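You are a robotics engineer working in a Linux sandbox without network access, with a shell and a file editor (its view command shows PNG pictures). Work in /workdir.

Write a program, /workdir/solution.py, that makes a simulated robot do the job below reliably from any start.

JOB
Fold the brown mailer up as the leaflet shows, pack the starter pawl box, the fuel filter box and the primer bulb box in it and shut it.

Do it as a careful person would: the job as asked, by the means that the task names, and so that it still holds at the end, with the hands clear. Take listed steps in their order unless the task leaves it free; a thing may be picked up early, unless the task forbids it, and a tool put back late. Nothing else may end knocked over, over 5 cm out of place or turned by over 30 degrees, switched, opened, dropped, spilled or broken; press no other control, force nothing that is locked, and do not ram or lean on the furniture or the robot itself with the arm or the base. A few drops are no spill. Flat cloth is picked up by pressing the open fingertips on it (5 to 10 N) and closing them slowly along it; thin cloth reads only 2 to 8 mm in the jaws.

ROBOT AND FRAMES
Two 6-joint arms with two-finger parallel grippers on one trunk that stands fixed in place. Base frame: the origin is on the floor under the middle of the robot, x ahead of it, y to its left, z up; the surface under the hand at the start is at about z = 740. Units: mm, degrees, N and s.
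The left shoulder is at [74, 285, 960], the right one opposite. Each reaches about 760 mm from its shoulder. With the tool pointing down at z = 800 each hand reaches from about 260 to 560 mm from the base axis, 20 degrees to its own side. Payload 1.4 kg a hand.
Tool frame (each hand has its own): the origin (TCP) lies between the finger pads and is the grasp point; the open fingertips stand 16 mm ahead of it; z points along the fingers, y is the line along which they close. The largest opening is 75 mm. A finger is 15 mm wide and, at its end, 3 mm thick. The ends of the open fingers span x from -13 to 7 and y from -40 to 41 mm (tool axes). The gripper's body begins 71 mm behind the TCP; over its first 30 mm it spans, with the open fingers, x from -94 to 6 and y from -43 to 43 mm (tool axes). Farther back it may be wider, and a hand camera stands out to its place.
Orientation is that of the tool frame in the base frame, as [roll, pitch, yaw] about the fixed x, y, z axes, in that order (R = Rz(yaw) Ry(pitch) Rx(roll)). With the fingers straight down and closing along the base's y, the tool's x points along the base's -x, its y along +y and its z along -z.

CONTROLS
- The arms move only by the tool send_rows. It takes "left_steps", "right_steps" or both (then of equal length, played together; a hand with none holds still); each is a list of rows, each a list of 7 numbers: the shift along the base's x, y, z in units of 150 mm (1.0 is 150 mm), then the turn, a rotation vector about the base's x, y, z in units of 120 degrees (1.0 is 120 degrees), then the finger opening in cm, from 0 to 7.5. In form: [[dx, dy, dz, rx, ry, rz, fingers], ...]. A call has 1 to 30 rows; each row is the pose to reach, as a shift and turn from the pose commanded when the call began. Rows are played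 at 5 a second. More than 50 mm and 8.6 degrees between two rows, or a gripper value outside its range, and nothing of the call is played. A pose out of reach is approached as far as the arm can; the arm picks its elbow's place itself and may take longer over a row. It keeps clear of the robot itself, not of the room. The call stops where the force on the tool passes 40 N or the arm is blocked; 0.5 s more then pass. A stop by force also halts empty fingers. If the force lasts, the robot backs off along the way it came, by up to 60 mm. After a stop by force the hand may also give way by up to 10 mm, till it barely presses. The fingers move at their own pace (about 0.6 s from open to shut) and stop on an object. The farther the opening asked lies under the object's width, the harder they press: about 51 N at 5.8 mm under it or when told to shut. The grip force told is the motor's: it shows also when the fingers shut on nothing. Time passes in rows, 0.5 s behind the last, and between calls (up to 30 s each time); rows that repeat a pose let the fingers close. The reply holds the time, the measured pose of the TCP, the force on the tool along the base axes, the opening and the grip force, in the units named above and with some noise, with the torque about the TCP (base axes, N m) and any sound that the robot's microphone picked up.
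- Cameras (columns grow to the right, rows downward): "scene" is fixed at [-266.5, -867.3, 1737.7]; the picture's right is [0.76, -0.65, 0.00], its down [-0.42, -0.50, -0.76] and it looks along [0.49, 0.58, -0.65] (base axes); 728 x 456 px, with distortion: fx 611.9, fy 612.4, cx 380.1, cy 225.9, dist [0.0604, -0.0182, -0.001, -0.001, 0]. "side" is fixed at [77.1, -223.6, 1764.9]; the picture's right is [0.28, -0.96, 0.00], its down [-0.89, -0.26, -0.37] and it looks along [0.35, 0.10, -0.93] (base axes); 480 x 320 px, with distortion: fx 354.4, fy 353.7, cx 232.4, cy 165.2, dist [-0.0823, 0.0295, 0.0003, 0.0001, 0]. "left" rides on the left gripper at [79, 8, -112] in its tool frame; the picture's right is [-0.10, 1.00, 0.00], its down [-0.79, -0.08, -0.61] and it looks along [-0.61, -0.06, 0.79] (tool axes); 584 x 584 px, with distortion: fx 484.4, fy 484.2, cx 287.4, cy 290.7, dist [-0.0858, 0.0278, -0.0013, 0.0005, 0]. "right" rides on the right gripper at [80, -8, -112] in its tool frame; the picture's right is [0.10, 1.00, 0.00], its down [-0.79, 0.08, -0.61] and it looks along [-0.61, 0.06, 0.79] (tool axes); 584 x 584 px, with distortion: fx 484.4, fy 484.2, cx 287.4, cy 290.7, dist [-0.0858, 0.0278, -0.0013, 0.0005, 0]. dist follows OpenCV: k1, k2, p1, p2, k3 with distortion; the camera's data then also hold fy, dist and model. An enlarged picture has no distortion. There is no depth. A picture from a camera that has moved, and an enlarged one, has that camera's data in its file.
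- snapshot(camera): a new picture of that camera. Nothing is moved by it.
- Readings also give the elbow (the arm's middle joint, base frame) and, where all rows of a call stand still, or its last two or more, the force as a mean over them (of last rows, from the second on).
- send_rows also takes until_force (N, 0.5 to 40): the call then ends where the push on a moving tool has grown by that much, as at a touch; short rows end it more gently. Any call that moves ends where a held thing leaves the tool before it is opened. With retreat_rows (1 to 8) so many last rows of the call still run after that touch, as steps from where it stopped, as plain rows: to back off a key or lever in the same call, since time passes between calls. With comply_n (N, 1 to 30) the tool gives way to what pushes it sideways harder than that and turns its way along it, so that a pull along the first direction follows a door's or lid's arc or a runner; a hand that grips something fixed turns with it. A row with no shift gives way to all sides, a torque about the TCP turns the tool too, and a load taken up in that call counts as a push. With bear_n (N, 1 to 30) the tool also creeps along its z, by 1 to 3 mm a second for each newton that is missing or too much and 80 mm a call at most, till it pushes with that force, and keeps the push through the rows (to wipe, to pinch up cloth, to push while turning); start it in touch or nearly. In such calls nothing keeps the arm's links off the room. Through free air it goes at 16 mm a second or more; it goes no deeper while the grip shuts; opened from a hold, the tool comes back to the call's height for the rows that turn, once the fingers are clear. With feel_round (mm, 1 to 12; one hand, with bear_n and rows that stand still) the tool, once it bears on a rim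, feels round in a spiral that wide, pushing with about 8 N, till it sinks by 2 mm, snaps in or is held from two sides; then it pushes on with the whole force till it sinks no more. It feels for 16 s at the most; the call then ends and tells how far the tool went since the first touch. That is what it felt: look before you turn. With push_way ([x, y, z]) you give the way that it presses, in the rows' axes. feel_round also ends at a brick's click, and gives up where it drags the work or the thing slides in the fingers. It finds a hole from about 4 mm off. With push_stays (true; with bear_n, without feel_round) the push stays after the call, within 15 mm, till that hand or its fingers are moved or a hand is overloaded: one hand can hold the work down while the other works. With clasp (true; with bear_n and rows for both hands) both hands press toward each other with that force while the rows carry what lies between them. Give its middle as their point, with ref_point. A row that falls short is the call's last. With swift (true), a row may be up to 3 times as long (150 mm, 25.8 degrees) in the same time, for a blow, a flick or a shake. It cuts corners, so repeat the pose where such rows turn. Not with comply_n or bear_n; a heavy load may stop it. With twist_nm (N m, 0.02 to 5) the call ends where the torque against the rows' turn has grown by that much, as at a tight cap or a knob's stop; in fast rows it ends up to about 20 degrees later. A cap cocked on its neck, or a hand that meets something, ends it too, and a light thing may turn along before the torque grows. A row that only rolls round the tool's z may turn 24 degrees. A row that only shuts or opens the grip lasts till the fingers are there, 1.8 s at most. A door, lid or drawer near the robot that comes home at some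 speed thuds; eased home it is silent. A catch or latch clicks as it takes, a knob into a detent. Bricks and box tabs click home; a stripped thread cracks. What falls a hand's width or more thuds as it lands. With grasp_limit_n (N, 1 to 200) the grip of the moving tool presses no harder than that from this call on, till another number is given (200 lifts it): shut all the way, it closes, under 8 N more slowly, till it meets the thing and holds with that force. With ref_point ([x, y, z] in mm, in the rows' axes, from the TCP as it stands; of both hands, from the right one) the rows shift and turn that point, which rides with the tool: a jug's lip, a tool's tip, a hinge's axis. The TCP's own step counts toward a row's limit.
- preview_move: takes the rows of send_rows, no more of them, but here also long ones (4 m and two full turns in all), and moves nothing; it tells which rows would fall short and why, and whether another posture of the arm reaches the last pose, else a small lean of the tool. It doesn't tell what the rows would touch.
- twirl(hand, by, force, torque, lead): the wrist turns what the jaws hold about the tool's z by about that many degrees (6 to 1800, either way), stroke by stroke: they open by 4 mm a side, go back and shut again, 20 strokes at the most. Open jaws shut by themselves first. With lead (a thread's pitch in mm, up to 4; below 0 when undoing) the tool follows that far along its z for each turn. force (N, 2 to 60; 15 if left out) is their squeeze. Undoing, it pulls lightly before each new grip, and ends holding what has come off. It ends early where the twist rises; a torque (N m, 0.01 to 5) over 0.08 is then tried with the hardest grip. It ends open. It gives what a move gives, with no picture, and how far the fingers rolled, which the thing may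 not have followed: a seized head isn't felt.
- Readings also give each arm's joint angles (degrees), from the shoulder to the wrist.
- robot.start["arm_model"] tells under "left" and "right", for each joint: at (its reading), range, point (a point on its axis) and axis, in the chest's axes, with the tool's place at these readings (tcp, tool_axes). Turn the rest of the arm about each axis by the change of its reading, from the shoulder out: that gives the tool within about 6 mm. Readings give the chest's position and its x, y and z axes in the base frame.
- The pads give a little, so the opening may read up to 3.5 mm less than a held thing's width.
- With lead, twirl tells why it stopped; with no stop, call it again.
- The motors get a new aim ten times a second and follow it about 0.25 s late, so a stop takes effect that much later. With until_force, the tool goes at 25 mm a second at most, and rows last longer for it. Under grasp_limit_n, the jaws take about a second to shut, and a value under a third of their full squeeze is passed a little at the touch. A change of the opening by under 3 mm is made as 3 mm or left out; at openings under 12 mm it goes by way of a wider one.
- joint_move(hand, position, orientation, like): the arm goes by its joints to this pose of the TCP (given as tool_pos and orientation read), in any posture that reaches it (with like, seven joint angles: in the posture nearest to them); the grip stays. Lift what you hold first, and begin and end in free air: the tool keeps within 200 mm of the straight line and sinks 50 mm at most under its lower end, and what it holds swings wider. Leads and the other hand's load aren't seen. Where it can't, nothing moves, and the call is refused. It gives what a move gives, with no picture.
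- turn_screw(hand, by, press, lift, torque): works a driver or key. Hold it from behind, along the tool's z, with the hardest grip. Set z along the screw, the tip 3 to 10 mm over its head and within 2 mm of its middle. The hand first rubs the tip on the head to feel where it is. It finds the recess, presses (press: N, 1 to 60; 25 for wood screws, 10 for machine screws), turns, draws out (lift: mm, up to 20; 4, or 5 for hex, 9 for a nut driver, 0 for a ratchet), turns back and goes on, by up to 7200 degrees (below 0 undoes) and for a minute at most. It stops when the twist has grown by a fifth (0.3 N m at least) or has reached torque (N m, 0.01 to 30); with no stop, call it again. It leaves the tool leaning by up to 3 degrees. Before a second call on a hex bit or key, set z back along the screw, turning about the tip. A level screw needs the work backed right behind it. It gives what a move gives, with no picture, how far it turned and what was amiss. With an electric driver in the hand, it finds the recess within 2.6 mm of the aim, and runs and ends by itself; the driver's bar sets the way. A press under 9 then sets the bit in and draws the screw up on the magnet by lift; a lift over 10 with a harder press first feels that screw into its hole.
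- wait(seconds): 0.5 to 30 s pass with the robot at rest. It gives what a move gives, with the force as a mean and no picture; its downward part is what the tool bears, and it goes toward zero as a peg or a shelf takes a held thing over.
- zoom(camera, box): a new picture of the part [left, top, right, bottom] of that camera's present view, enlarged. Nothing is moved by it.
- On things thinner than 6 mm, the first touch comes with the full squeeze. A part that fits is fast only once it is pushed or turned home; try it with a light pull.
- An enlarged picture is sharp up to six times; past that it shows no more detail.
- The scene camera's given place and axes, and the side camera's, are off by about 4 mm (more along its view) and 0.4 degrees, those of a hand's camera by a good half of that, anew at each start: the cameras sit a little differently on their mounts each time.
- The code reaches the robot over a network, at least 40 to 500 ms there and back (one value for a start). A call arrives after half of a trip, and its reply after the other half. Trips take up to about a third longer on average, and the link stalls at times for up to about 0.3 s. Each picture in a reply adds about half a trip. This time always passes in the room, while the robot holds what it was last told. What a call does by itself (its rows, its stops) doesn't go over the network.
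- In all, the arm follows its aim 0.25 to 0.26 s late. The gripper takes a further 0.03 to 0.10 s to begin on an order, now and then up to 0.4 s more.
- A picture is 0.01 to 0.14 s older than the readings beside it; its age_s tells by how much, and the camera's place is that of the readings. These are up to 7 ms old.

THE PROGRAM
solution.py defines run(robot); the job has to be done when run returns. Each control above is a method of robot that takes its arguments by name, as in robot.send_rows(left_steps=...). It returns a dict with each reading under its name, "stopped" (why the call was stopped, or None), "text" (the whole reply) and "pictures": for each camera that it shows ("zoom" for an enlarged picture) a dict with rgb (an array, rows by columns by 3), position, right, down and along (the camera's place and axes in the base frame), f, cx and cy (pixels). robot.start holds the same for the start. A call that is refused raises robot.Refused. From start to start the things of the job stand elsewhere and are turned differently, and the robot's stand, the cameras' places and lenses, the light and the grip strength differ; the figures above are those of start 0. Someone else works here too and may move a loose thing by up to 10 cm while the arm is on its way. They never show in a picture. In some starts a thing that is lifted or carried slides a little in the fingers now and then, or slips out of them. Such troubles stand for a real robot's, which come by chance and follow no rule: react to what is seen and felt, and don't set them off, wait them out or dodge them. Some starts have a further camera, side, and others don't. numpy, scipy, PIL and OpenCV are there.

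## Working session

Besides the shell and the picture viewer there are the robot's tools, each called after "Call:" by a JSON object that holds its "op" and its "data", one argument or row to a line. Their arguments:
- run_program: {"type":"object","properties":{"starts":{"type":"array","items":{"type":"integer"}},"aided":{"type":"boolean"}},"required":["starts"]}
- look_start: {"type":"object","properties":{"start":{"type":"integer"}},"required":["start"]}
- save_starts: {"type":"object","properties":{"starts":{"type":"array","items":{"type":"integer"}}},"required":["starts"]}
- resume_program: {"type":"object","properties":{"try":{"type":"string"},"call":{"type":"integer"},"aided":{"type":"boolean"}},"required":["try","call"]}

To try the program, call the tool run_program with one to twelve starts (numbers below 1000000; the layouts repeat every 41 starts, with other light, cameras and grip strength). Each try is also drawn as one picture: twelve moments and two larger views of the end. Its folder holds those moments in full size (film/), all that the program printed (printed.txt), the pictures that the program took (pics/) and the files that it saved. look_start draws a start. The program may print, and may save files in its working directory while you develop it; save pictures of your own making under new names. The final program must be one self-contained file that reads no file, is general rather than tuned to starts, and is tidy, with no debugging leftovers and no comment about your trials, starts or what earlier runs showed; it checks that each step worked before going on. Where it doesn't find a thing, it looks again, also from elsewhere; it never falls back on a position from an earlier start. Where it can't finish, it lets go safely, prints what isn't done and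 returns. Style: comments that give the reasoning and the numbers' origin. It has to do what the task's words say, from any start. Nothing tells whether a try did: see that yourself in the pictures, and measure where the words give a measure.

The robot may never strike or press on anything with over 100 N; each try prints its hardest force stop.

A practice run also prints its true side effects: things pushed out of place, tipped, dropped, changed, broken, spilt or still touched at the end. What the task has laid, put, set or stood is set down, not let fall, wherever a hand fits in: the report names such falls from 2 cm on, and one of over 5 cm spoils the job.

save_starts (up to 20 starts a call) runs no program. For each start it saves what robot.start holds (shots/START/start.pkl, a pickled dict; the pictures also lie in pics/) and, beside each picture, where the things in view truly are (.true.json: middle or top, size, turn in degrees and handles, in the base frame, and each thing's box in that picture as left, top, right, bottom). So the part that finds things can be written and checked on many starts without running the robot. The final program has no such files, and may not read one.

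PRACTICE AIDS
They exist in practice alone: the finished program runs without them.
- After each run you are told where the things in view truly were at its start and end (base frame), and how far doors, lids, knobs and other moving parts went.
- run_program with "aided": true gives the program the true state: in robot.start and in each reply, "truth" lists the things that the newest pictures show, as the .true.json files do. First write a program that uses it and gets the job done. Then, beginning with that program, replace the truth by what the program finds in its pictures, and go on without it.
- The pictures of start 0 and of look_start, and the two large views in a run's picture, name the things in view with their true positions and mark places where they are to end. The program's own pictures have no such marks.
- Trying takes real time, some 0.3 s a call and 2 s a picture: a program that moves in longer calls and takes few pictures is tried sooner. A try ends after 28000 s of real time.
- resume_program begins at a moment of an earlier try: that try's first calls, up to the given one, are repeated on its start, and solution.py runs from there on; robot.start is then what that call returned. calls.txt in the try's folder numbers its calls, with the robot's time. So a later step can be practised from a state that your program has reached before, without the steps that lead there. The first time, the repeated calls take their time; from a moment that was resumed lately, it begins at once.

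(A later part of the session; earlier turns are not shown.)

```bash
cd /workdir && cat src/e_box.py src/fa_plan.py
```

```text
# ---------------------------------------------------------------- the parts boxes

# Colour, and length, width and height as measured in pictures.
PARTS = {"starter pawl box": (YELLOW, (85, 26, 22)), "fuel filter box": (BLUE, (70, 34, 24)), "primer bulb box": (GREEN, (60, 40, 20))}
# Where each goes across the mailer, which leaves 16 mm or more for a finger, and how the hand leans there, away from the wall.
SLOTS = {"starter pawl box": (-53, -9), "fuel filter box": (-7, 0), "primer bulb box": (47, 9)}
CUBE = np.array([np.roll([(side, a, b) for a, b in ((-.5, -.5), (-.5, .5), (.5, .5), (.5, -.5))], k, 1) for k in range(3) for side in (-.5, .5)])


class Box:
    """A parts box lying on a face: its middle, the heading of its long side, and its length, width and height."""

    def __init__(self, x, y, yaw, size, base=BENCH):
        self.centre, self.yaw, self.size = np.array([x, y, base + size[2] / 2]), yaw, np.array(size, float)
        self.axes = turn(UP, yaw)

    def points(self):
        grid = np.mgrid[-.5:.5:7j, -.5:.5:3j, -.5:.5:3j].reshape(3, -1).T
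        return self.centre + (grid * self.size) @ self.axes.T

    def top(self):
        return self.centre + self.size[2] / 2 * UP

    def faces(self):
        return list(self.centre + (CUBE * self.size) @ self.axes.T)

    def grip(self, pitch, end, roll=0):
        """Fingertip pose that holds the box across its width, the hand leaning toward one end with its camera.

        A hand that also leans a little across the box, by `roll`, reaches farther.
        """
        way = end * self.axes[:, 0]
        height = 5 + 6 * abs(sind(pitch)) + 6 * abs(sind(roll))
        return self.centre - 8 * sind(pitch) * way + (height - self.size[2] / 2) * UP, turn(way, roll) @ leaning(way, pitch, way)


# ---------------------------------------------------------------- finding things

class Evidence:
    """The pixels of a view that show a thing and those that show something else; the rest tells nothing."""

    def __init__(self, view, inside, outside):
        self.view = view
        self.known = ((inside | outside) & ~view.hidden).astype(np.float32)
        self.inside = (inside & ~view.hidden).astype(np.float32)

    def error(self, faces):
        return self.view.silhouette(faces) * self.known / 255 - self.inside


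def mismatch(evidence, shape):
    """How many pixels speak against the shape's silhouette."""
    faces = shape.faces()
    return sum(cv2.norm(e.error(faces), cv2.NORM_L1) for e in evidence)


def fit_shape(evidence, make, start, spread, blurs=(16, 8, 4, 2)):
    """Adjust the numbers from which `make` builds a shape until its silhouettes match. Gives them and their uncertainty.

    The numbers are in mm and degrees. Each pass blurs the differences less, so the first draws from afar and the last is exact.
    """
    start, spread = np.array(start, float), np.array(spread, float)
    x = start.copy()

    def errors(x, blur):
        faces = make(x).faces()
        small = (cv2.resize(e.error(faces), None, fx=1 / blur, fy=1 / blur, interpolation=cv2.INTER_AREA) for e in evidence)
        return np.concatenate([cv2.GaussianBlur(image, (5, 5), 1).ravel() for image in small])

    for blur in blurs:
        for _ in range(8):
            e, probe = errors(x, blur), blur / 2
            J = np.stack([(errors(x + probe * d, blur) - errors(x - probe * d, blur)) / (2 * probe) for d in np.eye(len(x))], 1)
            information = 4 * J.T @ J + np.diag(spread ** -2.0)
            change = -np.linalg.solve(information, 4 * J.T @ e + (x - start) / spread ** 2)
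            x += change * min(1, 2 * blur / max(abs(change).max(), 1e-9))
            if abs(change).max() < blur / 8:
                break
    return x, np.sqrt(np.diag(np.linalg.inv(information)))


class Chart:
    """The bench seen from above, in cells of 5 mm."""

    CELL, CORNER = 5.0, np.array([-150.0, -900.0])
    POINTS = np.dstack([*np.mgrid[-150:1000:CELL, -900:900:CELL], np.full((230, 360), BENCH)])

    @classmethod
    def draw(cls, faces, wider=0.0):
        """The cells under these outlines."""
        mask = np.zeros(cls.POINTS.shape[:2], np.uint8)
        for face in faces:
            cv2.fillPoly(mask, [np.round((np.asarray(face)[:, :2] - cls.CORNER) / cls.CELL).astype(np.int32)[:, ::-1].copy()], 1)
        return cls.distance(mask) <= wider if wider else mask > 0

    @classmethod
    def distance(cls, cells):
        """How far each cell is from the nearest of these."""
        return cv2.distanceTransform((cells == 0).astype(np.uint8), cv2.DIST_L2, 5) * cls.CELL

    @classmethod
    def read(cls, cells, X):
        index = np.round((np.asarray(X)[..., :2] - cls.CORNER) / cls.CELL).astype(int)
        return cells[np.clip(index[..., 0], 0, len(cells) - 1), np.clip(index[..., 1], 0, cells.shape[1] - 1)]


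def find_blank(views):
    """The flat blank's rough place: where its outline covers most brown and least teal, and has teal round it."""
    seen = [view.kind_at(Chart.POINTS) for view in views]
    card, teal = (sum(kinds == kind for kinds in seen) for kind in (CARD, TEAL))
    votes = ((card - teal) / np.maximum(card + teal, 1)).astype(np.float32)
    middle, best = Chart.POINTS[115, 180], (0, None)
    for yaw in range(0, 360, 5):
        outline = Chart.draw(Mailer(*middle[:2], yaw).faces())
        rim = (Chart.distance(outline) < 50) & ~outline
        around = (slice(45, 186), slice(110, 251))
        score = (cv2.filter2D(votes, -1, outline[around].astype(np.float32), borderType=cv2.BORDER_CONSTANT) / outline.sum()
                 - cv2.filter2D(votes, -1, rim[around].astype(np.float32), borderType=cv2.BORDER_CONSTANT) / rim.sum())
        cell = np.unravel_index(score.argmax(), score.shape)
        best = max(best, (score[cell], Mailer(*Chart.POINTS[cell][:2], yaw)), key=lambda b: b[0])
    return best[1] if best[0] > .9 else None


# Flaps that move together, and the angles at which they may be found at rest.
POSTURES = {("front",): [0, 20, 40, 60, 80],
            ("back", "lid"): [(0, 0), (0, 8), (20, 5), (45, 0), (65, 0), (85, 0), (88, 25), (88, 50), (90, 70), (90, 90)],
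            ("tuck",): [0, 30, 60, 90],
            **{(flap + tag,): [-12, 0, 30, 60, 88] for flap in ("frontear", "backear", "wing") for tag in "RL"},
            **{("outer" + tag, "top" + tag, "inner" + tag): [0, (20, 0, 0), (0, 25, 10), (45, 0, 0), (55, 25, 10), (50, 52, 57), (65, 70, 65), 90] for tag in "RL"}}


def fit_mailer(evidence, mailer, flaps):
    """The mailer's place and the named flaps' angles as the pictures show them, searched from what was expected."""
    area = sum(e.inside.sum() for e in evidence)

    def misfit(m):
        return mismatch(evidence, m) / max(area, 1)

    def make(x):
        return Mailer(*x[:3], mailer.angles | dict(zip(flaps, x[3:])))

    def refine(m):
        m = make(fit_shape(evidence, make, m.place(), [40, 40, 15], (32, 16, 8))[0])
        for blurs in ((16, 8), (8, 4), (4, 2)):
            for group, postures in POSTURES.items():
                if group[0] in flaps:
                    expected = m.bent(**{flap: mailer.angles[flap] for flap in group})
                    m = min([m] + [m.bent(**dict(zip(group, np.broadcast_to(p, len(group))))) for p in postures], key=misfit)
                    if misfit(expected) < misfit(m) + .002:  # a flap within the outline could stand at any angle
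                        m = expected
            m = make(fit_shape(evidence, make, [*m.place(), *(m.angles[f] for f in flaps)], [20, 20, 10] + [10] * len(flaps), blurs)[0])
        return m

    found = refine(mailer)
    if misfit(found) > .08:
        shifts = np.mgrid[-120:121:40, -120:121:40, -30:31:15].reshape(3, -1).T
        found = min(found, refine(min((Mailer(*(mailer.place() + s), mailer.angles) for s in shifts), key=misfit)), key=misfit)
    found.fit = misfit(found)
    if misfit(found) > .25:
        raise Trouble("the mailer was not recognised")
    return found


def colour_patches(view, colour, least=250):
    """Patches of a box's colour, largest first: each one's area in square mm, its place and its pixels."""
    pixels = (view.kind == colour) & ~view.hidden
    count, labels = cv2.connectedComponents(cv2.dilate(pixels.astype(np.uint8), np.ones((13, 13), np.uint8)))
    patches = []
    for k in range(1, count):
        patch = np.argwhere(pixels & (labels == k))[:, ::-1]
        place = view.on_level([patch.mean(0)], BENCH + 15)[0]
        area = len(patch) * (np.linalg.norm(place - view.C) / view.K[0, 0]) ** 2
        if len(patch) > 30 and least < area < 6000 and place[0] < 850:
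            patches.append((area, place, patch))
    return sorted(patches, key=lambda p: -p[0])


def find_box(views, key):
    """Fit a box to its colour patches on the bench. None if the views do not show it."""
    colour, size = PARTS[key]
    patches = [(*patch, view) for view in views for patch in colour_patches(view, colour)]
    for _, place, _, _ in sorted(patches, key=lambda p: -p[0])[:3]:
        evidence, fits = [], []
        for _, other, pixels, view in patches:
            if np.linalg.norm(other - place) < 60:
                near = np.zeros(view.kind.shape, np.uint8)
                cv2.fillConvexPoly(near, cv2.convexHull(pixels.astype(np.int32)), 1)
                near = cv2.dilate(near, np.ones((15, 15), np.uint8)) > 0
                evidence.append(Evidence(view, near & (view.kind != TEAL) & (view.kind != CARD), (view.kind == TEAL) | (view.kind == CARD) & ~near))
        for sides in ((0, 1, 2), (0, 2, 1)):  # as it was laid out, or tumbled on its side
            lying = np.take(size, sides)
            yaw = min(range(0, 180, 15), key=lambda yaw: mismatch(evidence, Box(*place[:2], yaw, lying)))
            box = Box(*fit_shape(evidence, lambda x: Box(*x, lying), [*place[:2], yaw], [50, 50, 50], (8, 4, 2))[0], lying)
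            box.fit = mismatch(evidence, box) / sum(e.inside.sum() for e in evidence)
            fits.append((box.fit + (.1 if sides[1] != 1 else 0), box))
        if min(fit for fit, _ in fits) < .4:
            return min(fits, key=lambda f: f[0])[1]
    return None


class Bench:
    """Where the bench top is, how far each cell of it is from the edge, and how far from the things that stand on it."""

    def __init__(self, hand_views, room_views, loose):
        close, far = (np.array([view.kind_at(Chart.POINTS) for view in views]) for views in (hand_views, room_views))
        teal, seen = (close == TEAL).any(0), (close >= 0).any(0)
        patches = cv2.morphologyEx((teal | (far == TEAL).any(0)).astype(np.uint8), cv2.MORPH_OPEN, np.ones((5, 5), np.uint8))
        _, labels, stats, _ = cv2.connectedComponentsWithStats(patches)
        corners = cv2.convexHull(np.argwhere((stats[:, 4] > 1000)[labels] & (labels > 0)).astype(np.int32))[:, 0]
        top = Chart.draw([Chart.POINTS[tuple(corners.T)]])
        self.inland = Chart.distance(~top) - Chart.distance(top)
        covered = Chart.draw([face for thing in loose for face in thing.faces()], 35)
        things = seen & ~teal & ~covered & (self.inland > 30)
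        self.free = Chart.distance(cv2.morphologyEx(things.astype(np.uint8), cv2.MORPH_OPEN, np.ones((5, 5), np.uint8)))

    # ------------------------------------------------------------ where the work is done

    def route(self, start, goal):
        """Stages for sliding the mailer to `goal`, bowed aside where something is in the way, and by how much room is still short."""
        low = start.points()
        low = start.local(low[low[:, 2] < BENCH + 70][::5])
        ends = [m.at(0, 46) for m in (start, goal)]  # the flat blank fits a circle of 250 mm round this point
        count = int(max(3, abs(wrap(goal.yaw - start.yaw)) / 6, np.linalg.norm(ends[1] - ends[0]) / 20))
        best = np.inf, None
        for size, way in [(0, 0)] + [(size, way) for size in (30, 60, 100) for way in range(0, 360, 45)]:
            if size / 10 > best[0]:
                break
            stages, short = [], 0
            for f in np.linspace(0, 1, count + 1):
                yaw = start.toward(goal, f).yaw
                middle = (1 - f) * ends[0] + f * ends[1] + size * np.sin(np.pi * f) * heading(way)
                m = Mailer(*(middle - 46 * heading(yaw + 90))[:2], yaw, start.angles)
                room = Chart.read(self.bench.free, m.at(0, 0) + low @ m.axes.T).min()
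                short = max(short, min(30, 150 * f) - room, 70 - Chart.read(self.bench.inland, middle))
                stages.append(m)
            best = min(best, (short + size / 10, stages), key=lambda b: b[0])
        return best[1], best[0]

    def plan(self):
        """Choose where the walls are raised and where the mailer is finished, and mark the bench that this needs.

        The fingers must stand upright on the bench to lift a flap's edge, and reach no farther than x = 450 that way.
        So the front and back walls are raised with the blank lying across, each on one hand's side, and the rest is done
        with its front toward the robot.
        """
        def zone(m, u, front, back):
            return np.array([m.at(-u, front), m.at(u, front), m.at(u, back), m.at(-u, back)])

        def overhang(points):
            return max(0, 20 - Chart.read(self.bench.inland, np.array(points)).min())

        def station_cost(m):
            crowded = max(0, 30 - self.bench.free[Chart.draw([zone(m, 330, -130, 130)])].min())
            return (abs(m.x - 398) + abs(m.y) / 2 + 3 * abs(m.yaw + 90)
                    + 5 * (overhang([m.at(u, v) for u, v in ((-250, 0), (250, 0), (-98, -45), (98, -45))]) + crowded))

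        def stage_cost(m):
            crowded = max(0, 30 - self.bench.free[Chart.draw([zone(m, 90, -220, 390)])].min())
            short = self.route(self.mailer, m)[1] + self.route(m.bent(front=84, back=78), self.station)[1]
            return (abs(m.x - 370) / 2 + abs(abs(m.y) - 30) / 2 + abs(wrap(m.yaw - self.mailer.yaw))
                    + 5 * (overhang([m.at(0, v) + [x, 0, 0] for x in (-10, 70) for v in (-140, 305)]) + crowded + short))

        self.station = min((Mailer(x, y, yaw) for x in (398, 410) for y in range(-60, 61, 20) for yaw in range(-98, -81, 4)), key=station_cost)
        self.stage = min((Mailer(x, s * y, 90 + 83 * s) for s in (1, -1) for x in (345, 370, 395) for y in (0, 30, 60)), key=stage_cost)
        slides = self.route(self.mailer, self.stage)[0] + self.route(self.stage.bent(front=84, back=78), self.station)[0]
        self.needed = Chart.distance(Chart.draw([face for m in slides for face in m.faces()]
                                                + [zone(self.stage, 130, -250, 420), zone(self.station, 290, -140, 130)]))
        self.log('plan', self.station.place(), station_cost(self.station), self.stage.place(), stage_cost(self.stage))

    # ------------------------------------------------------------ sliding the flat blank

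    def drag(self, stages):
        """Press both hands on the flat blank and slide it through the stages, as far as one hold allows.

        The fingertips grip the card better than the card grips the bench.
        """
        rig = self.rig
        spots = np.mgrid[-200:201:25, -100:275:25].reshape(2, -1).T
        on_card = [any(cv2.pointPolygonTest(np.float32(panel[3]), tuple(map(float, p)), False) >= 0 for panel in PANELS.values()) for p in spots]
        spots = spots[on_card & (cKDTree(BORDER).query(spots)[0] > 18)]
        tracks = np.array([[m.at(u, v, THICK) for m in stages] for u, v in spots])
        axes = {name: leaning([-.5, arm.side, 0], 18, BACKWARD) for name, arm in rig.arms.items()}
        left, right = (np.array([[self.ease(name, [(P + 15 * BACKWARD, axes[name]), (P + 40 * UP, axes[name])]) > 10 for P in track] for track in tracks])
                       & (Chart.read(self.bench.inland, tracks) > 15) for name in HANDS)
        apart = tracks[:, None] - tracks
        counts = np.cumprod(left[:, None] & right & (apart[..., 1] > 150), axis=2).sum(2)
        off_middle = np.linalg.norm((tracks[:, None] + tracks).mean(2) / 2 - [370, 0, BENCH], axis=2)
        merit = 1000 * counts - abs(np.linalg.norm(apart[:, :, 0], axis=2) - 250) - off_middle
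        pair = np.unravel_index(merit.argmax(), merit.shape)
        count = counts[pair]
        if count < 2:
            raise Trouble("the blank is out of reach")
        ways = {name: tracks[k, :count] for name, k in zip(HANDS, pair)}
        for name in HANDS:
            self.travel(name, Step(ways[name][0] + 40 * UP, axes[name], POKE))
        rig.move(**{name: [Step(way[0]), Step(way[0], push=-7 * UP)] for name, way in ways.items()}, speed=12, pause=1)
        self.note(f'drag {spots[list(pair)].tolist()} {count}/{len(stages)}', *HANDS)
        rig.move(**{name: [Step(b, push=3.5 * unit(b - a + 1e-3) - 7 * UP) for a, b in zip(way, way[1:])] for name, way in ways.items()}, speed=12, pause=1)
        self.note('dragged', *HANDS)
        self.mailer = stages[count - 1]
        rig.move(**{name: [Step(way[-1]), Step(way[-1] + 50 * UP)] for name, way in ways.items()})

    def lay_across(self):
        for _ in range(6):
            self.clear_boxes()
            self.observe()
            m = self.mailer
            if np.hypot(m.x - self.stage.x, m.y - self.stage.y) < 30 and self.wall_ease(m) > 12:
                return
            self.drag(self.route(m, self.stage)[0])
        raise Trouble("the blank did not follow the fingers")
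```

```bash
cd /workdir && cat src/f_job.py src/k_run.py
```

```text
# ---------------------------------------------------------------- the job

POKE = 4.0  # the opening for pushing: nearly shut, but with no squeeze that could nip the card
TOUCH = 5.0  # from the middle of the fingertips to the middle plane of a panel that they push


def leaning(way, degrees, camera):
    """Tool axes for a hand that leans from its fingertips toward `way`, with its camera on the side `camera`."""
    return tool_axes(-cosd(degrees) * UP - sind(degrees) * unit(way), x=camera)


class Crease:
    """A panel's crease. Places are given by how far out from it they are and how far above the parent's outer face."""

    def __init__(self, mailer, panel, aside=0.0):
        parent, point, outward, _ = PANELS[panel]
        R, shift = mailer.frames()[parent]
        self.out, self.up, self.along = R @ [*outward, 0], R[:, 2], R @ [abs(outward[1]), abs(outward[0]), 0]
        self.origin = shift + R @ [*point, 0] + aside * self.along

    def leaning(self, degrees):
        """Tool axes for a hand that leans outward, square to the crease, with its camera toward the robot."""
        return leaning(self.out, degrees, self.along * np.sign(self.along @ BACKWARD))

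    def at(self, out, up):
        return self.origin + self.way(out, up)

    def way(self, out, up):
        return out * self.out + up * self.up

    def polar(self, radius, angle, behind=0.0):
        """A point on the panel when bent by `angle`, or `behind` its middle plane on the outer side."""
        return self.at(0, MID) + self.turned(radius, behind, angle)

    def turned(self, radial, behind, angle):
        return self.way(radial * cosd(angle) + behind * sind(angle), radial * sind(angle) - behind * cosd(angle))

    def angle_at(self, P, behind=0.0):
        """How far the panel is bent when it touches P."""
        d = P - self.at(0, MID)
        out, up = d @ self.out, d @ self.up
        return wrap(np.degrees(np.arctan2(up, out) + np.arcsin(behind / max(np.hypot(out, up), 10))) - 90) + 90


def sighting(side, camera, target, over=28, way=None):
    """The step that puts a hand's camera at one point and has it see another, `over` degrees off the fingers' line.

    The fingertips show at 32 degrees, so less than that is seen whole. The camera stands on the side `way` of the hand.
    """
    sight = unit(np.subtract(target, camera))
    R = tool_axes(sight, x=-UP if way is None else way) @ turn([0, 1, 0], over)
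    return Step(camera - R @ [80, 8 * side, -128], R, OPEN)


class Job:
    def __init__(self, robot):
        self.rig = Rig(robot)
        self.mailer = self.bench = None
        self.samples, self.views, self.boxes, self.flaps = [], [], {}, ()
        self.station = self.stage = Mailer(398, 0, -90)

    def rest(self, name):
        """Where a hand waits: high on its own side, its camera on the place where the mailer is finished."""
        side = self.rig.arms[name].side
        return sighting(side, self.station.at(-330 * side, -50, 370), self.station.at(0, 15, 45), 25)

    def park(self, *names):
        for name in names:
            arm, rest = self.rig.arms[name], self.rest(name)
            if np.linalg.norm(arm.step.P - rest.P) > 8:
                self.travel(name, rest, pause=1)
            if arm.adrift:
                self.rig.jump(name, rest.P + 5 * UP, rest.R)

    def off_things(self, points):
        """Distance from the things on the bench that are not part of the job. The tallest, the leaflet, leans away."""
        return Chart.read(self.bench.free, points) + .25 * (points[:, 2] - BENCH)

    def room(self, name, opening):
        """A function that tells how much room (mm) the arm has at given joint angles."""
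        arm, other = self.rig.arms[name], self.rig.arms[partner(name)]
        things = cKDTree(np.vstack([self.mailer.points()] + [box.points() for box in self.boxes.values()]))
        others, sizes = map(np.concatenate, zip(*(arm_balls(other.side, q, other.gap) for q in (other.q, other.aim))))

        def room(q):
            centres, radii = arm_balls(arm.side, q + arm.model.zero, opening)
            tip = arm.model.pose(q)[0]
            centres = centres + tip - chain(arm.side, q + arm.model.zero)[0]
            if arm.holding:
                centres, radii = np.vstack([centres, tip + 22 * UP]), np.r_[radii, 45]
            apart = np.linalg.norm(centres[:, None] - others, axis=2) - sizes - 15
            free = np.min([things.query(centres)[0], centres[:, 2] - BENCH, apart.min(1), self.off_things(centres)], 0)
            return min((free - radii).min(), body_clearance(arm.side, q) + 5)
        return room

    def travel(self, name, step, pause=0):
        """Go through free air to `step`, by the shortest of a few routes that keeps clear of everything known."""
        arm = self.rig.arms[name]
        ends = arm.step, step.after(arm.step)
        room = self.room(name, max(end.opening for end in ends))
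        first, last = (self.rig.solve(name, end.P, end.R) for end in ends)

        def detours(end):
            steps = [Step(end.P + shift, end.R, end.opening) for up in (0, 45, 100, 170)
                     for shift in ([0, 0, up], [-60, 0, up], [0, 90 * arm.side, up], [-90, 120 * arm.side, up])]
            return [(s, q) for s in steps for q in [arm.model.joints(s.P, s.R)] if margin(q) > 0]

        def least(a, b, enough=20.0):
            """The least room on a leg; near the route's ends no more is asked than they have themselves."""
            count = int(np.degrees(abs(b - a).max()) / 4) + 2
            return min(min(room(q), enough) - min(enough, *(r + 1.5 * np.degrees(abs(q - end).max()) for r, end in tight))
                       for q in np.linspace(a, b, count))

        tight = [(room(q), q) for q in (first, last)]
        starts, goals = ([(s, q, least(q, end)) for s, q in detours(e)] for e, end in zip(ends, (first, last)))
        routes = sorted(((a, b) for a in starts for b in goals), key=lambda r: np.abs(np.diff([first, r[0][1], r[1][1], last], axis=0)).max(1).sum()
                        + 1e-4 * np.linalg.norm([r[0][0].P - ends[0].P, r[1][0].P - ends[1].P]))
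        best = -np.inf, [ends[1]]
        for a, b in routes:
            score = min(a[2], b[2])
            if score > best[0]:
                score = min(score, least(a[1], b[1]))
                best = max(best, (score, [s for s, end in zip((a[0], b[0]), ends) if any(s.P != end.P)] + [ends[1]]), key=lambda r: r[0])
            if best[0] > -2:
                break
        self.log('travel', name, best[0], len(best[1]), [r for r, q in tight])
        return self.rig.move(**{name: best[1]}, by_joints=True, speed=40, pause=pause)

    def hand_view(self, name):
        arm, other = self.rig.arms[name], self.rig.arms[partner(name)]
        view = View(self.rig.robot.snapshot(camera=name)["pictures"][name])
        view.hide_own_fingers(*arm.read_pose, arm.gap)
        view.stance = Stance(arm, view)
        self.place_camera(view)
        view.hide_balls(*arm_balls(other.side, other.q, other.gap))
        return view

    def place_camera(self, view):
        view.C, view.R = view.stance.camera(self.rig.arms[view.stance.name].model)

    def overview(self, rings):
        """Pictures of the bench from high above, each arm swinging round its shoulder."""
        views = []
        for outward, radius, height, pitch in rings:
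            steps = {}
            for name, arm in self.rig.arms.items():
                out = heading(outward * arm.side)
                steps[name] = Step(mount_point(arm.side) * [1, 1, 0] + radius * out + (BENCH + height) * UP, leaning(-out, pitch, -out), OPEN)
                if arm.step is None:
                    self.rig.jump(name, steps[name].P + 5 * UP, steps[name].R)
            self.rig.move(**steps, by_joints=True, speed=40, pause=2)
            views += [self.hand_view(name) for name in HANDS]
        return views

    def learn_from(self, views):
        """Keep those pictures of the flat blank whose outline fits, as samples for the calibration."""
        for view in views:
            fit = camera_over_blank(view, self.mailer)
            if fit is None and (view.kind == CARD).mean() > .04:
                place, _ = fit_shape([self.card_evidence(view)], lambda x: Mailer(*x), self.mailer.place(), [40, 40, 6], (32, 16, 8))
                fit = camera_over_blank(view, Mailer(*place))
            if fit is not None:
                self.samples.append(Sample(view, fit))

    def card_evidence(self, view):
        """Brown counts as card only in front of the bare bench: the wall and the leaflet's pictures are brown too."""
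        card = view.kind == CARD
        if self.bench is not None:
            pixels = np.mgrid[4:card.shape[0]:8, 4:card.shape[1]:8][::-1].transpose(1, 2, 0)
            behind = view.on_level(pixels.reshape(-1, 2), BENCH).reshape(*pixels.shape[:2], 3)
            bare = (Chart.read(self.bench.inland, behind) > 10) & (Chart.read(self.bench.free, behind) > 5)
            card &= cv2.resize(bare.astype(np.uint8), card.shape[::-1]) > 0
        return Evidence(view, card, view.kind == TEAL)

    def look_round(self):
        views = self.overview([(60, 220, 240, 0), (45, 290, 330, 22), (-12, 290, 330, 22), (10, 220, 240, 0), (-35, 220, 240, 0)])
        self.rig.move(**{name: self.rest(name) for name in HANDS}, by_joints=True, speed=40, pause=2)
        return views + [self.hand_view(name) for name in HANDS]

    def take_stock(self):
        """Find the blank, the boxes and the free bench, and calibrate the arms on the blank."""
        views = self.look_round()
        scene = View(self.rig.robot.snapshot(camera="scene")["pictures"]["scene"])
        blank = find_blank([scene]) or find_blank(views + [scene])
        if blank is None:
            raise Trouble("the flat mailer was not found")
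        self.mailer, self.samples = blank, []
        self.learn_from(views)
        for last in (False, True):
            self.fit_arms(6 if last else 1)
            for view in views:
                self.place_camera(view)
            self.boxes = {key: box for key in PARTS for box in [find_box(views, key)] if box}
            self.bench = Bench(views, [scene], [self.mailer, *self.boxes.values()])
            if not last:
                self.survey()
        for key in PARTS.keys() - self.boxes.keys():
            self.seek_box(key)

    def fit_arms(self, least):
        """Calibrate, leaving out pictures whose outline was matched falsely; true ones miss by 1 to 3 spreads."""
        for _ in range(3):
            if min(sum(s.stance.name == name for s in self.samples) for name in HANDS) < least:
                break
            self.mailer, misfit = calibrate(self.rig.arms, self.samples, self.mailer, (10, 10, 2))
            self.log('calibrated', self.mailer.place(), len(misfit), misfit.max())
            if misfit.max() < 6:
                return
            self.samples = [s for s, e in zip(self.samples, misfit) if e < max(6, misfit.max() / 5)]
        raise Trouble("the arms could not be calibrated on the blank")

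    def survey_poses(self, name, count):
        """Hand poses that look at the flat blank and differ as much as can be in their joint angles."""
        arm, m, room = self.rig.arms[name], self.mailer, self.room(name, OPEN)
        random = np.random.default_rng(0)
        found = []
        for _ in range(4000):
            P = m.at(random.uniform(-200, 200), random.uniform(-150, 230), random.uniform(55, 150))
            heading = np.radians(random.uniform(-120, 120) - 30 * arm.side)
            R = tool_axes([random.uniform(-.2, 1), -arm.side * random.uniform(-.3, 1.3), -1], x=[-np.cos(heading), -np.sin(heading), 0])
            camera, sight = P + R @ [80, 0, -128], R @ [-.61, 0, .79]
            body = P + np.array([[-94, 43, -87], [-94, -43, -87], [105, 0, -128], [-44, 0, -200]]) @ R.T
            if sight[2] > -.7 or body[:, 0].min() < 200 or body[:, 2].min() < BENCH + 80 or np.linalg.norm((body - m.at(0, 0))[:, :2], axis=1).max() > 300:
                continue
            seen = ((np.c_[BORDER, np.zeros(len(BORDER))][::20] - m.local(camera)) @ m.axes.T) @ np.stack([R @ [-.79, 0, -.61], R[:, 1], sight], 1)
            seen = seen[:, :2] / seen[:, 2:]
            seen = seen[(seen[:, 0] > -.55) & (seen[:, 0] < -.08) & (abs(seen[:, 1]) < .55)]
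            q = arm.model.joints(P, R)
            if len(seen) >= 22 and seen.std(0).min() > .09 and margin(q) > 5 and (P[1] - m.y) * arm.side > -80 and room(q) > 25:
                found.append((q, Step(P, R, OPEN)))
            if len(found) == 80:
                break
        joints = np.array([q for q, _ in found]) / np.radians([20, 20, 25, 30, 25, 70])
        chosen = [int(np.linalg.norm(joints - joints.mean(0), axis=1).argmin())]
        while len(chosen) < min(count, len(found)):
            chosen.append(int(np.linalg.norm(joints[:, None] - joints[chosen], axis=2).min(1).argmax()))
        return [found[i][1] for i in sorted(chosen, key=lambda i: joints[i, 5])]

    def survey(self):
        """Look at the flat blank from many hand poses, to learn from it where the hands truly are."""
        for name in HANDS:
            for step in self.survey_poses(name, 7):
                self.travel(name, step, pause=1)
                self.learn_from([self.hand_view(name)])
            self.park(name)

    def ease(self, name, poses):
        """How easily an arm takes these poses: the least of its joints' margins (degrees) and of its room from the body (mm)."""
        arm, least = self.rig.arms[name], 90.0
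        for P, R in poses:
            q = arm.model.joints(P, R)
            if margin(q) <= 0:
                return margin(q)
            least = min(least, margin(q), body_clearance(arm.side, q) - 5)
        return least

    def observe(self, *flaps, hands=HANDS):
        """Look at the mailer with the parked hands, and fit its place and the angles of the named flaps."""
        self.views = [self.hand_view(name) for name in hands]
        self.mailer = fit_mailer([self.card_evidence(view) for view in self.views], self.mailer, flaps)
        return self.mailer.angles

    # ------------------------------------------------------------ the leaflet's steps, each begun from what is seen

    def expect(self, flap, least, most=180):
        if not least <= self.mailer.angles[flap] <= most:
            raise Trouble(f"the {flap} flap stands at {self.mailer.angles[flap]:.0f} degrees")

    def look(self):
        self.park(*HANDS)
        return self.observe(*self.flaps)

    def prepare(self):
        self.take_stock()
        self.plan()

    def stand_walls(self):
        self.flaps = "front", "back", "lid"
        if self.mailer.angles["front"] < 20:
            self.lay_across()
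        elif self.wall_ease(self.mailer) < 4:
            self.carry(self.route(self.mailer, self.stage)[0])
            self.look()
        for wall, action in (("front", self.raise_front), ("back", self.raise_back)):
            if self.mailer.angles[wall] < 50:
                action()
                self.look()
                self.expect(wall, 50)
        self.squeeze_walls()
        self.look()
        self.expect("front", 68)
        self.expect("back", 68)

    def bring_round(self):
        for _ in range(5):
            off = self.station.place() - self.mailer.place()
            if abs(off[0]) < 13 and abs(off[1]) < 18 and abs(wrap(off[2])) < 4:
                return
            self.carry(self.route(self.mailer, self.station)[0])
            self.look()
        raise Trouble("the mailer could not be turned to the robot")

    def fold_ears(self, name):
        ears = {wall: wall + "ear" + TAGS[name] for wall in ("back", "front")}
        self.flaps = "front", "back", "lid", *ears.values()
        self.bring_round()
        self.hold_wall(partner(name))
        for wall, ear in ears.items():
            if self.mailer.angles[ear] < 60:
                self.fold_ear(name, wall)
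        self.park(name)
        self.let_go(partner(name), 40)
        self.look()
        for ear in ears.values():
            self.expect(ear, 50)

    def fold_side(self, name):
        other, (outer, top, inner) = partner(name), (part + TAGS[name] for part in ("outer", "top", "inner"))
        self.flaps = "front", "back", "lid", outer, top, inner
        self.bring_round()
        self.hold_wall(other)
        if self.mailer.angles[outer] < 80:
            self.rig.heard.clear()
        if self.mailer.angles["outer" + TAGS[other]] < 80:
            self.stand_back(name)
        self.roll_side(name)
        self.lock_side(name)
        self.park(name)
        self.let_go(other, 40)
        self.look()
        self.expect(outer, 80)
        if not self.clicked():
            raise Trouble("the tabs have not clicked")
        self.mailer.angles.update({outer: 90, top: 90, inner: 90})

    def fill(self, key):
        self.flaps = "back", "lid"
        self.pack(key)

    def bend_wing(self, name):
        wing = "wing" + TAGS[name]
        self.flaps = "lid", wing
        self.bring_round()
        self.hold_wall(partner(name))
        self.fold_wing(name)
        self.park(name)
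        self.let_go(partner(name), 40)
        self.look()
        self.expect(wing, 75)

    def shut(self):
        self.flaps = "back", "lid", "tuck"
        self.bring_round()
        self.hold_wall("right", True)
        if self.mailer.angles["tuck"] < 35:
            self.fold_tuck("left")
        self.catch_tuck("left")
        self.let_go("right", 30)
        self.park("right")
        self.close_lid("left")
        self.look()
        self.expect("lid", 80)

    def withdraw(self, name):
        """Let go of the card and draw the hand back along its fingers, or upward where it cannot go that way."""
        arm = self.rig.arms[name]
        P, R = arm.pose()
        ways = [P - far * R[:, 2] + rise * UP for rise in (0, 40) for far in (70, 40)] + [P + 50 * UP]
        out = max(ways, key=lambda way: min(self.ease(name, [(way, R)]), 3))
        self.rig.move(**{name: [Step(P, R), Step(opening=min(OPEN, arm.gap + 22 * (arm.gap > .8))), Step(), Step(), Step(out)]})

    def recover(self):
        """After a mishap: put a held box back, get both hands clear, the higher one first, and see how things stand."""
        if self.bench is None:
            return
        for name, arm in sorted(self.rig.arms.items(), key=lambda item: -item[1].pose()[0][2]):
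            if arm.holding and self.still_holds(name):
                self.rig.move(**{name: Step(arm.step.P * [1, 1, 0] + (BENCH + 115) * UP)})
                self.set_down(name, *arm.holding[1:])
            elif np.linalg.norm(arm.step.P - self.rest(name).P) > 30:
                self.withdraw(name)
        self.look()

    def stages(self):
        return [("finding the mailer and the boxes", self.prepare),
                ("raising the front and back walls", self.stand_walls),
                *((f"folding in the {name} ears", partial(self.fold_ears, name)) for name in HANDS),
                *((f"folding the {name} side wall", partial(self.fold_side, name)) for name in HANDS[::-1]),
                *((f"packing the {key}", partial(self.fill, key)) for key in PARTS),
                *((f"bending the lid's {name} wing", partial(self.bend_wing, name)) for name in HANDS[::-1]),
                ("shutting the lid", self.shut)]

    def attempt(self, what, stage, tries=4):
        for k in range(tries):
            try:
                if k:
                    self.recover()
                stage()
                return True
            except Trouble as trouble:
                print(f"While {what}: {trouble}.")
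        return False


def run(robot):
    job = Job(robot)
    stages = job.stages()
    for k, (what, stage) in enumerate(stages):
        if not job.attempt(what, stage):
            job.attempt("letting go", job.recover, 2)
            print("Not done:", "; ".join(what for what, _ in stages[k:]))
            return
    print("The mailer is folded, packed and shut.")
```

```bash
cd /workdir && cat src/i_pack.py src/h_lid.py
```

```text
    # ------------------------------------------------------------ the boxes

    def seek_box(self, key):
        """Look for a box from above where it was last known, and failing that all over the bench."""
        found = None
        if key in self.boxes:
            target = self.boxes[key].centre
            name = "left" if target[1] > 0 else "right"
            side = self.rig.arms[name].side
            out = (target - mount_point(side)) * [1, 1, 0]
            radius, out = np.linalg.norm(out), unit(out)
            steps = [sighting(side, target + (camera - radius) * out + height * UP, target, 20, -out)
                     for height in (370, 280) for camera in np.clip(radius - 120, 170, 330) + np.array([0, 50, 100])]
            self.park(partner(name))
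            for step in [step for step in steps if self.ease(name, [(step.P, step.R)]) > 2][:1]:
                self.travel(name, step, pause=1)
                found = find_box([self.hand_view(name)], key)
        if found is None:
            self.park(*HANDS)
            found = find_box(self.look_round(), key)
        if found is None:
            raise Trouble(f"the {key} was not found")
        self.boxes[key] = found

    def other_boxes(self, key):
        return cKDTree(np.vstack([box.points() for other, box in self.boxes.items() if other != key] + [np.zeros(3)]))

    def grip_ease(self, name, key, box, grip):
        """How easily a hand takes the box, lying so, in this grip; nothing if it would touch something else."""
        arm, (P, R) = self.rig.arms[name], box.grip(*grip)
        ease = self.ease(name, [(P, R), (P + 55 * UP, R)])
        if ease > 0:
            centres, radii = arm_balls(arm.side, inverse(arm.side, P, R), box.size[1] + 26)
            room = np.minimum(self.off_things(centres), self.other_boxes(key).query(centres)[0])
            if self.mailer.angles["front"] > 20:
                room = np.minimum(room, cKDTree(self.mailer.points()).query(centres)[0])
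            ease = min(ease, 3 * (room - radii).min())
        return ease

    def packing_grip(self, key, box):
        """The best hand and grip for packing, and its ease. The hand has to lean 37 degrees to stay clear of the lid."""
        return max(((name, (37, end, 0), self.grip_ease(name, key, box, (37, end, 0))) for name in HANDS for end in (1, -1)),
                   key=lambda c: min(c[2], 12) + (c[0] == ("left" if SLOTS[key][0] < 0 else "right")))

    def shifting_grip(self, key, box):
        """A hand and grip that take the box to a berth out of the mailer's way, where it lies well for packing; or None."""
        others = self.other_boxes(key)
        grips = [(pitch, end, roll) for roll in (0, 12, -12) for pitch in (20, 0, 37, -15) for end in (1, -1)]
        for name in HANDS if box.centre[1] > -40 else HANDS[::-1]:
            side, berths = self.rig.arms[name].side, []
            for radius, swing, turned in np.mgrid[330:620:30, -12:85:6, -40:41:20].reshape(3, -1).T:
                berth = Box(*(mount_point(side) + radius * heading(side * swing))[:2], side * swing + turned, box.size)
                points = berth.points()
                room = min(Chart.read(self.needed, points).min() + 15, Chart.read(self.bench.inland, points).min(),
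                           Chart.read(self.bench.free, points).min() - 15, others.query(points)[0].min() - 10)
                if room > 32:
                    ease = self.grip_ease(name, key, berth, (37, -1, 0))
                    berths.append((np.linalg.norm(berth.centre - box.centre) / 25 - min(ease, 22) - min(room, 70) / 3 + 50 * (ease < 10), berth))
            for least in (10, 4):
                usable = [grip for grip in grips if self.grip_ease(name, key, box, grip) > least]
                for _, berth in sorted(berths, key=lambda b: b[0])[:20] if usable else ():
                    for pitch, end, roll in usable:
                        for there in (end, -end):
                            if self.grip_ease(name, key, berth, (pitch, there, roll)) > least:
                                return name, (pitch, end, roll), berth, (pitch, there, roll)
        return None

    def sight_box(self, name, key, step):
        """Go to `step` over a box and look at it from there. Tells whether it still lies where it was thought to."""
        box = self.boxes[key]
        self.park(partner(name))
        self.travel(name, step, pause=1)
        seen = find_box([self.hand_view(name)], key)
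        if seen is None:
            self.seek_box(key)
            return False
        turned = wrap(seen.yaw - box.yaw, 180)
        self.boxes[key] = Box(*seen.centre[:2], box.yaw + turned, seen.size)
        self.log('box', key, name, box.centre, box.yaw, 'seen', seen.centre - box.centre, turned, seen.size)
        return np.linalg.norm(seen.centre - box.centre) < 15 and abs(turned) < 12

    def nudging_way(self, key, box):
        """The hand, its axes and the shift that best drag a box toward the middle of that hand's reach, clear of all else."""
        top, others, card, ways = box.top(), self.other_boxes(key), cKDTree(self.mailer.points()), []
        for name in HANDS:
            out = (top - mount_point(self.rig.arms[name].side)) * [1, 1, 0]
            for far, way in np.mgrid[60:121:30, 0:360:20].reshape(2, -1).T:
                shift = far * heading(way)
                swept = np.vstack([box.points() + share * shift for share in (.4, .7, 1)])
                room = min(others.query(swept)[0].min(), card.query(swept)[0].min(), Chart.read(self.bench.free, swept).min(),
                           Chart.read(self.bench.inland, swept).min())
                for lean in (15, 30, 0, -15, 45, -30, 60, -45):
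                    R = leaning(-out, lean, -out)
                    if self.ease(name, [(top + share * shift + rise * UP, R) for share in (0, 1) for rise in (-15, 55)]) > 5:
                        ways.append((abs(np.linalg.norm(out + shift) - 400) + 3 * max(0, 25 - room), name, R, shift))
                        break
        if not ways:
            raise Trouble(f"the {key} is out of reach")
        return min(ways, key=lambda way: way[0])[1:]

    def nudge(self, key):
        """A box that no hand can take where it lies is dragged away with the fingertips on its top."""
        name, R, shift = self.nudging_way(key, self.boxes[key])
        self.log('nudge', key, name, shift, R[:, 2])
        if not self.sight_box(name, key, Step(self.boxes[key].top() + 55 * UP, R, OPEN)):
            return
        rig, box = self.rig, self.boxes[key]
        rig.move(**{name: Step(box.top() + 15 * UP, opening=POKE)}, pause=1)
        rig.settle(name)
        rig.move(**{name: [Step(box.top()), Step(box.top(), push=-3 * UP), Step(box.top() + shift, push=1.5 * unit(shift) - 3 * UP),
                           Step(box.top() + shift), Step(box.top() + shift + 55 * UP)]}, speed=12)
        self.boxes[key] = Box(*(box.centre + shift)[:2], box.yaw, box.size)
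        self.seek_box(key)

    def take(self, name, key, grip):
        """Pick a box up. Tells whether that worked; if not, the box's place has been seen anew."""
        rig, arm, box = self.rig, self.rig.arms[name], self.boxes[key]
        P, R = box.grip(*grip)
        self.log('take', key, name, grip)
        if not self.sight_box(name, key, Step(P + 55 * UP, R, min(OPEN, box.size[1] + 26))):
            return False
        box = self.boxes[key]
        P, R = box.grip(*grip)
        rig.move(**{name: Step(P + 25 * UP, R, min(OPEN, box.size[1] + 26))})
        rig.settle(name)
        rig.move(**{name: Step(P)}, speed=12)
        rig.move(**{name: Step(opening=0)}, grasp_limit_n=12, pause=4)
        self.note(f'gripped {arm.gap}', name)
        if not box.size.min() - 4.5 < arm.gap < box.size[1] + 6:
            rig.move(**{name: [Step(opening=OPEN), Step(), Step(P + 55 * UP)]})
            self.seek_box(key)
            return False
        arm.holding = key, self.boxes.pop(key), grip
        rig.move(**{name: Step(P + 25 * UP)}, speed=12)
        return True

    def still_holds(self, name):
        """Whether the box is still between the fingers; if not, it is looked for."""
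        arm = self.rig.arms[name]
        key, box, _ = arm.holding
        if arm.gap > 12:
            return True
        self.log('slipped', key, arm.pose()[0])
        arm.holding, P = None, arm.pose()[0]
        self.rig.move(**{name: Step(P + 40 * UP)})
        self.boxes[key] = Box(*P[:2], box.yaw, box.size)
        self.locate(key)
        return False

    def release(self, name, P):
        """Lower the box until it stands, and open the fingers a little."""
        rig, arm = self.rig, self.rig.arms[name]
        rig.settle(name)
        rig.move(**{name: [Step(P + 4 * UP), Step(P, push=-2 * UP)]}, speed=10, pause=1)
        self.note('down', name)
        if not self.still_holds(name):
            return False
        if np.linalg.norm(rig.miss(name)) > 18:  # less than the lowest box's height, more than a slide in the fingers
            raise Trouble("the box came down on something")
        rig.move(**{name: Step(arm.pose()[0])})
        rig.move(**{name: Step(opening=arm.gap + 9)}, pause=2)
        arm.holding = None
        return True

    def set_down(self, name, berth, grip):
        key, (P, R) = self.rig.arms[name].holding[0], berth.grip(*grip)
        self.travel(name, Step(P + 25 * UP, R))
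        if self.still_holds(name) and self.release(name, P):
            self.boxes[key] = berth
            self.rig.move(**{name: [Step(opening=min(OPEN, berth.size[1] + 24)), Step(P + 55 * UP)]})

    def shift(self, key):
        choice = self.shifting_grip(key, self.boxes[key])
        if choice is None:
            self.nudge(key)
        elif self.take(choice[0], key, choice[1]):
            self.log('berth', choice[2].centre, choice[2].yaw)
            self.set_down(choice[0], *choice[2:])

    def clear_boxes(self):
        """Move the boxes out of the way of the blank and the hands."""
        for _ in range(12):
            in_the_way = [key for key, box in self.boxes.items() if Chart.read(self.needed, box.points()).min() < 8]
            if not in_the_way:
                return self.park(*HANDS)
            self.shift(max(in_the_way, key=lambda key: abs(self.boxes[key].centre[1])))
        raise Trouble("the boxes could not be cleared away")

    def slot(self, key, size):
        """The box in its place in the mailer, and the fingertip pose that puts it there."""
        m, (aside, tilt) = self.mailer, SLOTS[key]
        box = Box(*m.at(aside, 10)[:2], m.yaw - 90, size, BENCH + THICK)
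        P, R = box.grip(37, 1)
        lean = turn(m.way(0, -1), tilt)
        return box, box.centre + lean @ (P - box.centre) + abs(sind(tilt)) * size[1] / 2 * UP, lean @ R

    def lay_in(self, name, key):
        """Carry the box low to the mailer's side, see that the mailer is still there, and lift the box over the wall.

        It passes 40 mm above the wall, since it may have slid in the fingers.
        """
        rig, arm, (aside, _) = self.rig, self.rig.arms[name], SLOTS[key]
        size, before = arm.holding[1].size, self.mailer
        self.travel(name, Step(before.at(-arm.side * 200, -20, 40), self.slot(key, size)[2]), pause=1)
        if not self.still_holds(name):
            return
        self.observe(hands=[partner(name)])
        m, (box, P, R) = self.mailer, self.slot(key, size)
        if np.linalg.norm(m.place() - before.place()) > 20:
            raise Trouble("the mailer has been moved")
        above = P + m.way(-.2 * aside, -10, 102)
        rig.move(**{name: [Step(m.at(-arm.side * 190, -20, above[2] - BENCH), R), Step(above), Step(P + m.way(-.1 * aside, -3, 25))]}, speed=25)
        self.note('in', name)
        if self.still_holds(name) and self.release(name, P):
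            rig.move(**{name: [Step(P + m.way(0, -6, 28)), Step(above)]})
            self.boxes[key] = box
            self.locate(key)

    def locate(self, key):
        """If the parked hands see the box down between the walls, it counts as packed; if not, it is sought on the bench."""
        self.look()
        places = [self.mailer.local(place) for view in self.views for _, place, _ in colour_patches(view, PARTS[key][0], 100)]
        self.log('locate', key, np.array(places))
        if self.mailer.angles["outerL"] > 80 and any(abs(u) < 88 and abs(v) < 55 for u, v, _ in places):
            del self.boxes[key]
        else:
            self.seek_box(key)

    def pack(self, key):
        for _ in range(8):
            self.bring_round()
            if key not in self.boxes:
                return
            name, grip, ease = self.packing_grip(key, self.boxes[key])
            if ease < 6:
                self.shift(key)
            elif self.take(name, key, grip):
                self.lay_in(name, key)
        raise Trouble(f"the {key} could not be packed")

    # ------------------------------------------------------------ the lid

    def crimp(self, name, crease, R, path, gap):
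        """Lead a flap round with one fingertip while the other finger stays behind the lid, then squeeze to `gap`.

        `path` lists the flap's angle and the force it takes there.
        """
        rig, radius = self.rig, 44
        for angle, force in path:
            rig.move(**{name: Step(crease.polar(radius, angle, 3), R, radius * sind(max(angle, 90)) + 11, crease.turned(0, -force, angle),
                                   np.sign(R[:, 1] @ crease.up))}, speed=14)
            self.note(f'push {angle}', name)
        rig.move(**{name: Step(crease.at(-radius, gap / 2), opening=gap)}, grasp_limit_n=45, pause=4)
        self.note(f'crimped', name)

    def fold_wing(self, name):
        """Pushed from behind, the lid would give way before the wing; so the first bend is made by turning a pinch."""
        rig, m, s = self.rig, self.mailer, -self.rig.arms[name].side
        wing = "wing" + ("R" if name == "right" else "L")
        crease, R = Crease(m, wing, 178), leaning(m.way(s, 0), 68, m.way(s, 0))

        def pinched(angle, radius=16, **options):
            return Step(crease.polar(radius, angle), turn(cross(crease.out, crease.up), angle) @ R, **options)

        self.travel(name, pinched(0, 70, opening=50))
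        rig.move(**{name: pinched(0)})
        rig.move(**{name: Step(opening=0)}, grasp_limit_n=30, pause=3)
        self.note('pinched', name)
        for angle in (35, 70, 100, 75, 50):
            rig.move(**{name: pinched(angle)}, speed=20)
            self.note(f'turn {angle}', name)
        rig.move(**{name: [Step(opening=30), Step(), pinched(50, 72)]})
        self.note('released', name)
        crease = Crease(m, wing, 174)
        rig.move(**{name: Step(crease.at(72, 22), R, 55, finger=np.sign(R[:, 1] @ crease.up))})
        self.crimp(name, crease, R, ((30, 0), (55, 1), (80, 2), (105, 2), (125, 2), (142, 1.5)), 14)
        rig.move(**{name: Step(crease.at(-44, 33), opening=OPEN)}, pause=1)
        self.note('opened', name)
        rig.move(**{name: Step(crease.at(-44, 33) - 100 * R[:, 2])})
        m.angles[wing] = 90


    def tuck_crease(self, lid, aside=0.0):
        m = self.mailer
        return Crease(Mailer(m.x, m.y, m.yaw, m.angles | {"lid": lid, "back": 90}), "tuck", aside)

    def lid_axes(self, name, angle, lean=28):
        """Tool axes with the jaws along v, turned by `angle` from upright as the lid turns, and leaning a little aside."""
        m, s = self.mailer, -self.rig.arms[name].side
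        return turn(m.way(1, 0), angle) @ leaning(m.way(s, 0), lean, m.way(s, 0))

    def fold_tuck(self, name):
        rig, m = self.rig, self.mailer

        def crease(lid):
            return self.tuck_crease(lid, -30 * rig.arms[name].side)

        R, other = self.lid_axes(name, 0, 42), "left" if name == "right" else "right"
        held = rig.arms[other].pose()[0]
        self.travel(name, Step(crease(-2).polar(30, 0) - 55 * R[:, 2], R, 50))
        rig.move(**{name: Step(crease(-2).polar(30, 0))})
        rig.settle(name)
        rig.move(**{name: Step(opening=0)}, grasp_limit_n=50, pause=3)
        self.note('pinched', name)
        for angle, lid, bend, back in ((15, 0, 2, 0), (30, 0, 2.5, 0), (50, -3, 2, .7), (70, -11, 1.8, 2), (83, -24, 1.7, 3), (65, -10, .3, 0), (53, -3, 0, 0)):
            pull = crease(lid).way(0, -bend - back)
            rig.move(**{name: Step(crease(lid).polar(30, angle - lid), self.lid_axes(name, angle, 42), push=pull, moment=m.way(bend * 110, 0)),
                        other: Step(push=-(9 + back) * UP - pull)}, speed=18)
            self.note(f'turn {angle}', name, other)
        m.x, m.y = m.at(0, (rig.arms[other].pose()[0] - held) @ m.way(0, 1))[:2]
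        rig.move(**{name: [Step(opening=30), Step(), Step(crease(-3).polar(80, 56))]})
        m.angles["tuck"] = 55
        self.note('released', name)

    def hook(self, name, lid, tuck, radius, hand, bend, shut):
        """The step that has one fingertip on the tuck and the other on the lid. `bend` and `shut` are the creases' moments."""
        crease, R = self.tuck_crease(lid), self.lid_axes(name, hand)
        front = np.sign(R[:, 1] @ crease.up)
        across, tip = front * R[:, 1], crease.polar(radius, tuck, MID)
        gap = (tip - crease.at(0, 0)) @ crease.up / (across @ crease.up)
        lever = 110 + (tip - gap * across - crease.origin) @ crease.out
        on_tuck = crease.turned(0, -bend / radius, tuck)
        on_lid = max(0, shut - bend * (1 + 110 * cosd(tuck) / radius)) / lever * crease.up if shut else np.zeros(3)
        return Step(tip - 6 * R[:, 0], R, min(OPEN, gap) if shut else OPEN, on_tuck + on_lid, front, cross(gap / 2 * across, on_tuck - on_lid))

    def catch_tuck(self, name):
        rig, crease, R = self.rig, self.tuck_crease(0), self.lid_axes(name, 0)
        self.travel(name, Step(crease.at(48, 28), R, OPEN, finger=np.sign(R[:, 1] @ crease.up)))
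        for lid, tuck, bend in ((-3.5, 54, 10), (1, 68, 70), (4, 82, 125), (4, 96, 170), (1, 110, 195)):
            rig.move(**{name: self.hook(name, lid, tuck, 43, 0, bend, 0)}, speed=14)
            self.note(f'push {tuck}', name)
        rig.move(**{name: self.hook(name, 5, 116, 44, 0, 195, 110)}, speed=14, grasp_limit_n=200, pause=1)
        self.note('hooked', name)

    def close_lid(self, name):
        rig, m = self.rig, self.mailer
        steps = [self.hook(name, lid, tuck, radius, hand, 170, shut) for lid, tuck, radius, hand, shut in (
            (14, 114, 43, 0, 280), (24, 114, 42, 0, 370), (34, 114, 41, 0, 380), (45, 114, 39, 4, 360), (56, 114, 38, 14, 330), (67, 114, 35, 23, 300), (76, 112, 32, 28, 280))]
        crease = Crease(m, "lid")
        upper = -np.sign(self.lid_axes(name, 0)[:, 1] @ crease.up)
        for lid, hand, gap in ((78, 14, 54), (80, 0, 62), (82, -8, 75)):
            R = self.lid_axes(name, hand)
            steps.append(Step(crease.polar(66, lid, MID) - 6 * R[:, 0], R, gap, crease.turned(0, -4, lid), upper))
        rig.lead(name, steps, speed=14)
        for force in (6, 14):
            rig.move(**{name: Step(crease.polar(66, 90, MID) - 6 * R[:, 0], push=-force * UP, finger=upper)}, speed=12)
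            self.note(f'press {force}', name)
        self.lift_off(name)
```

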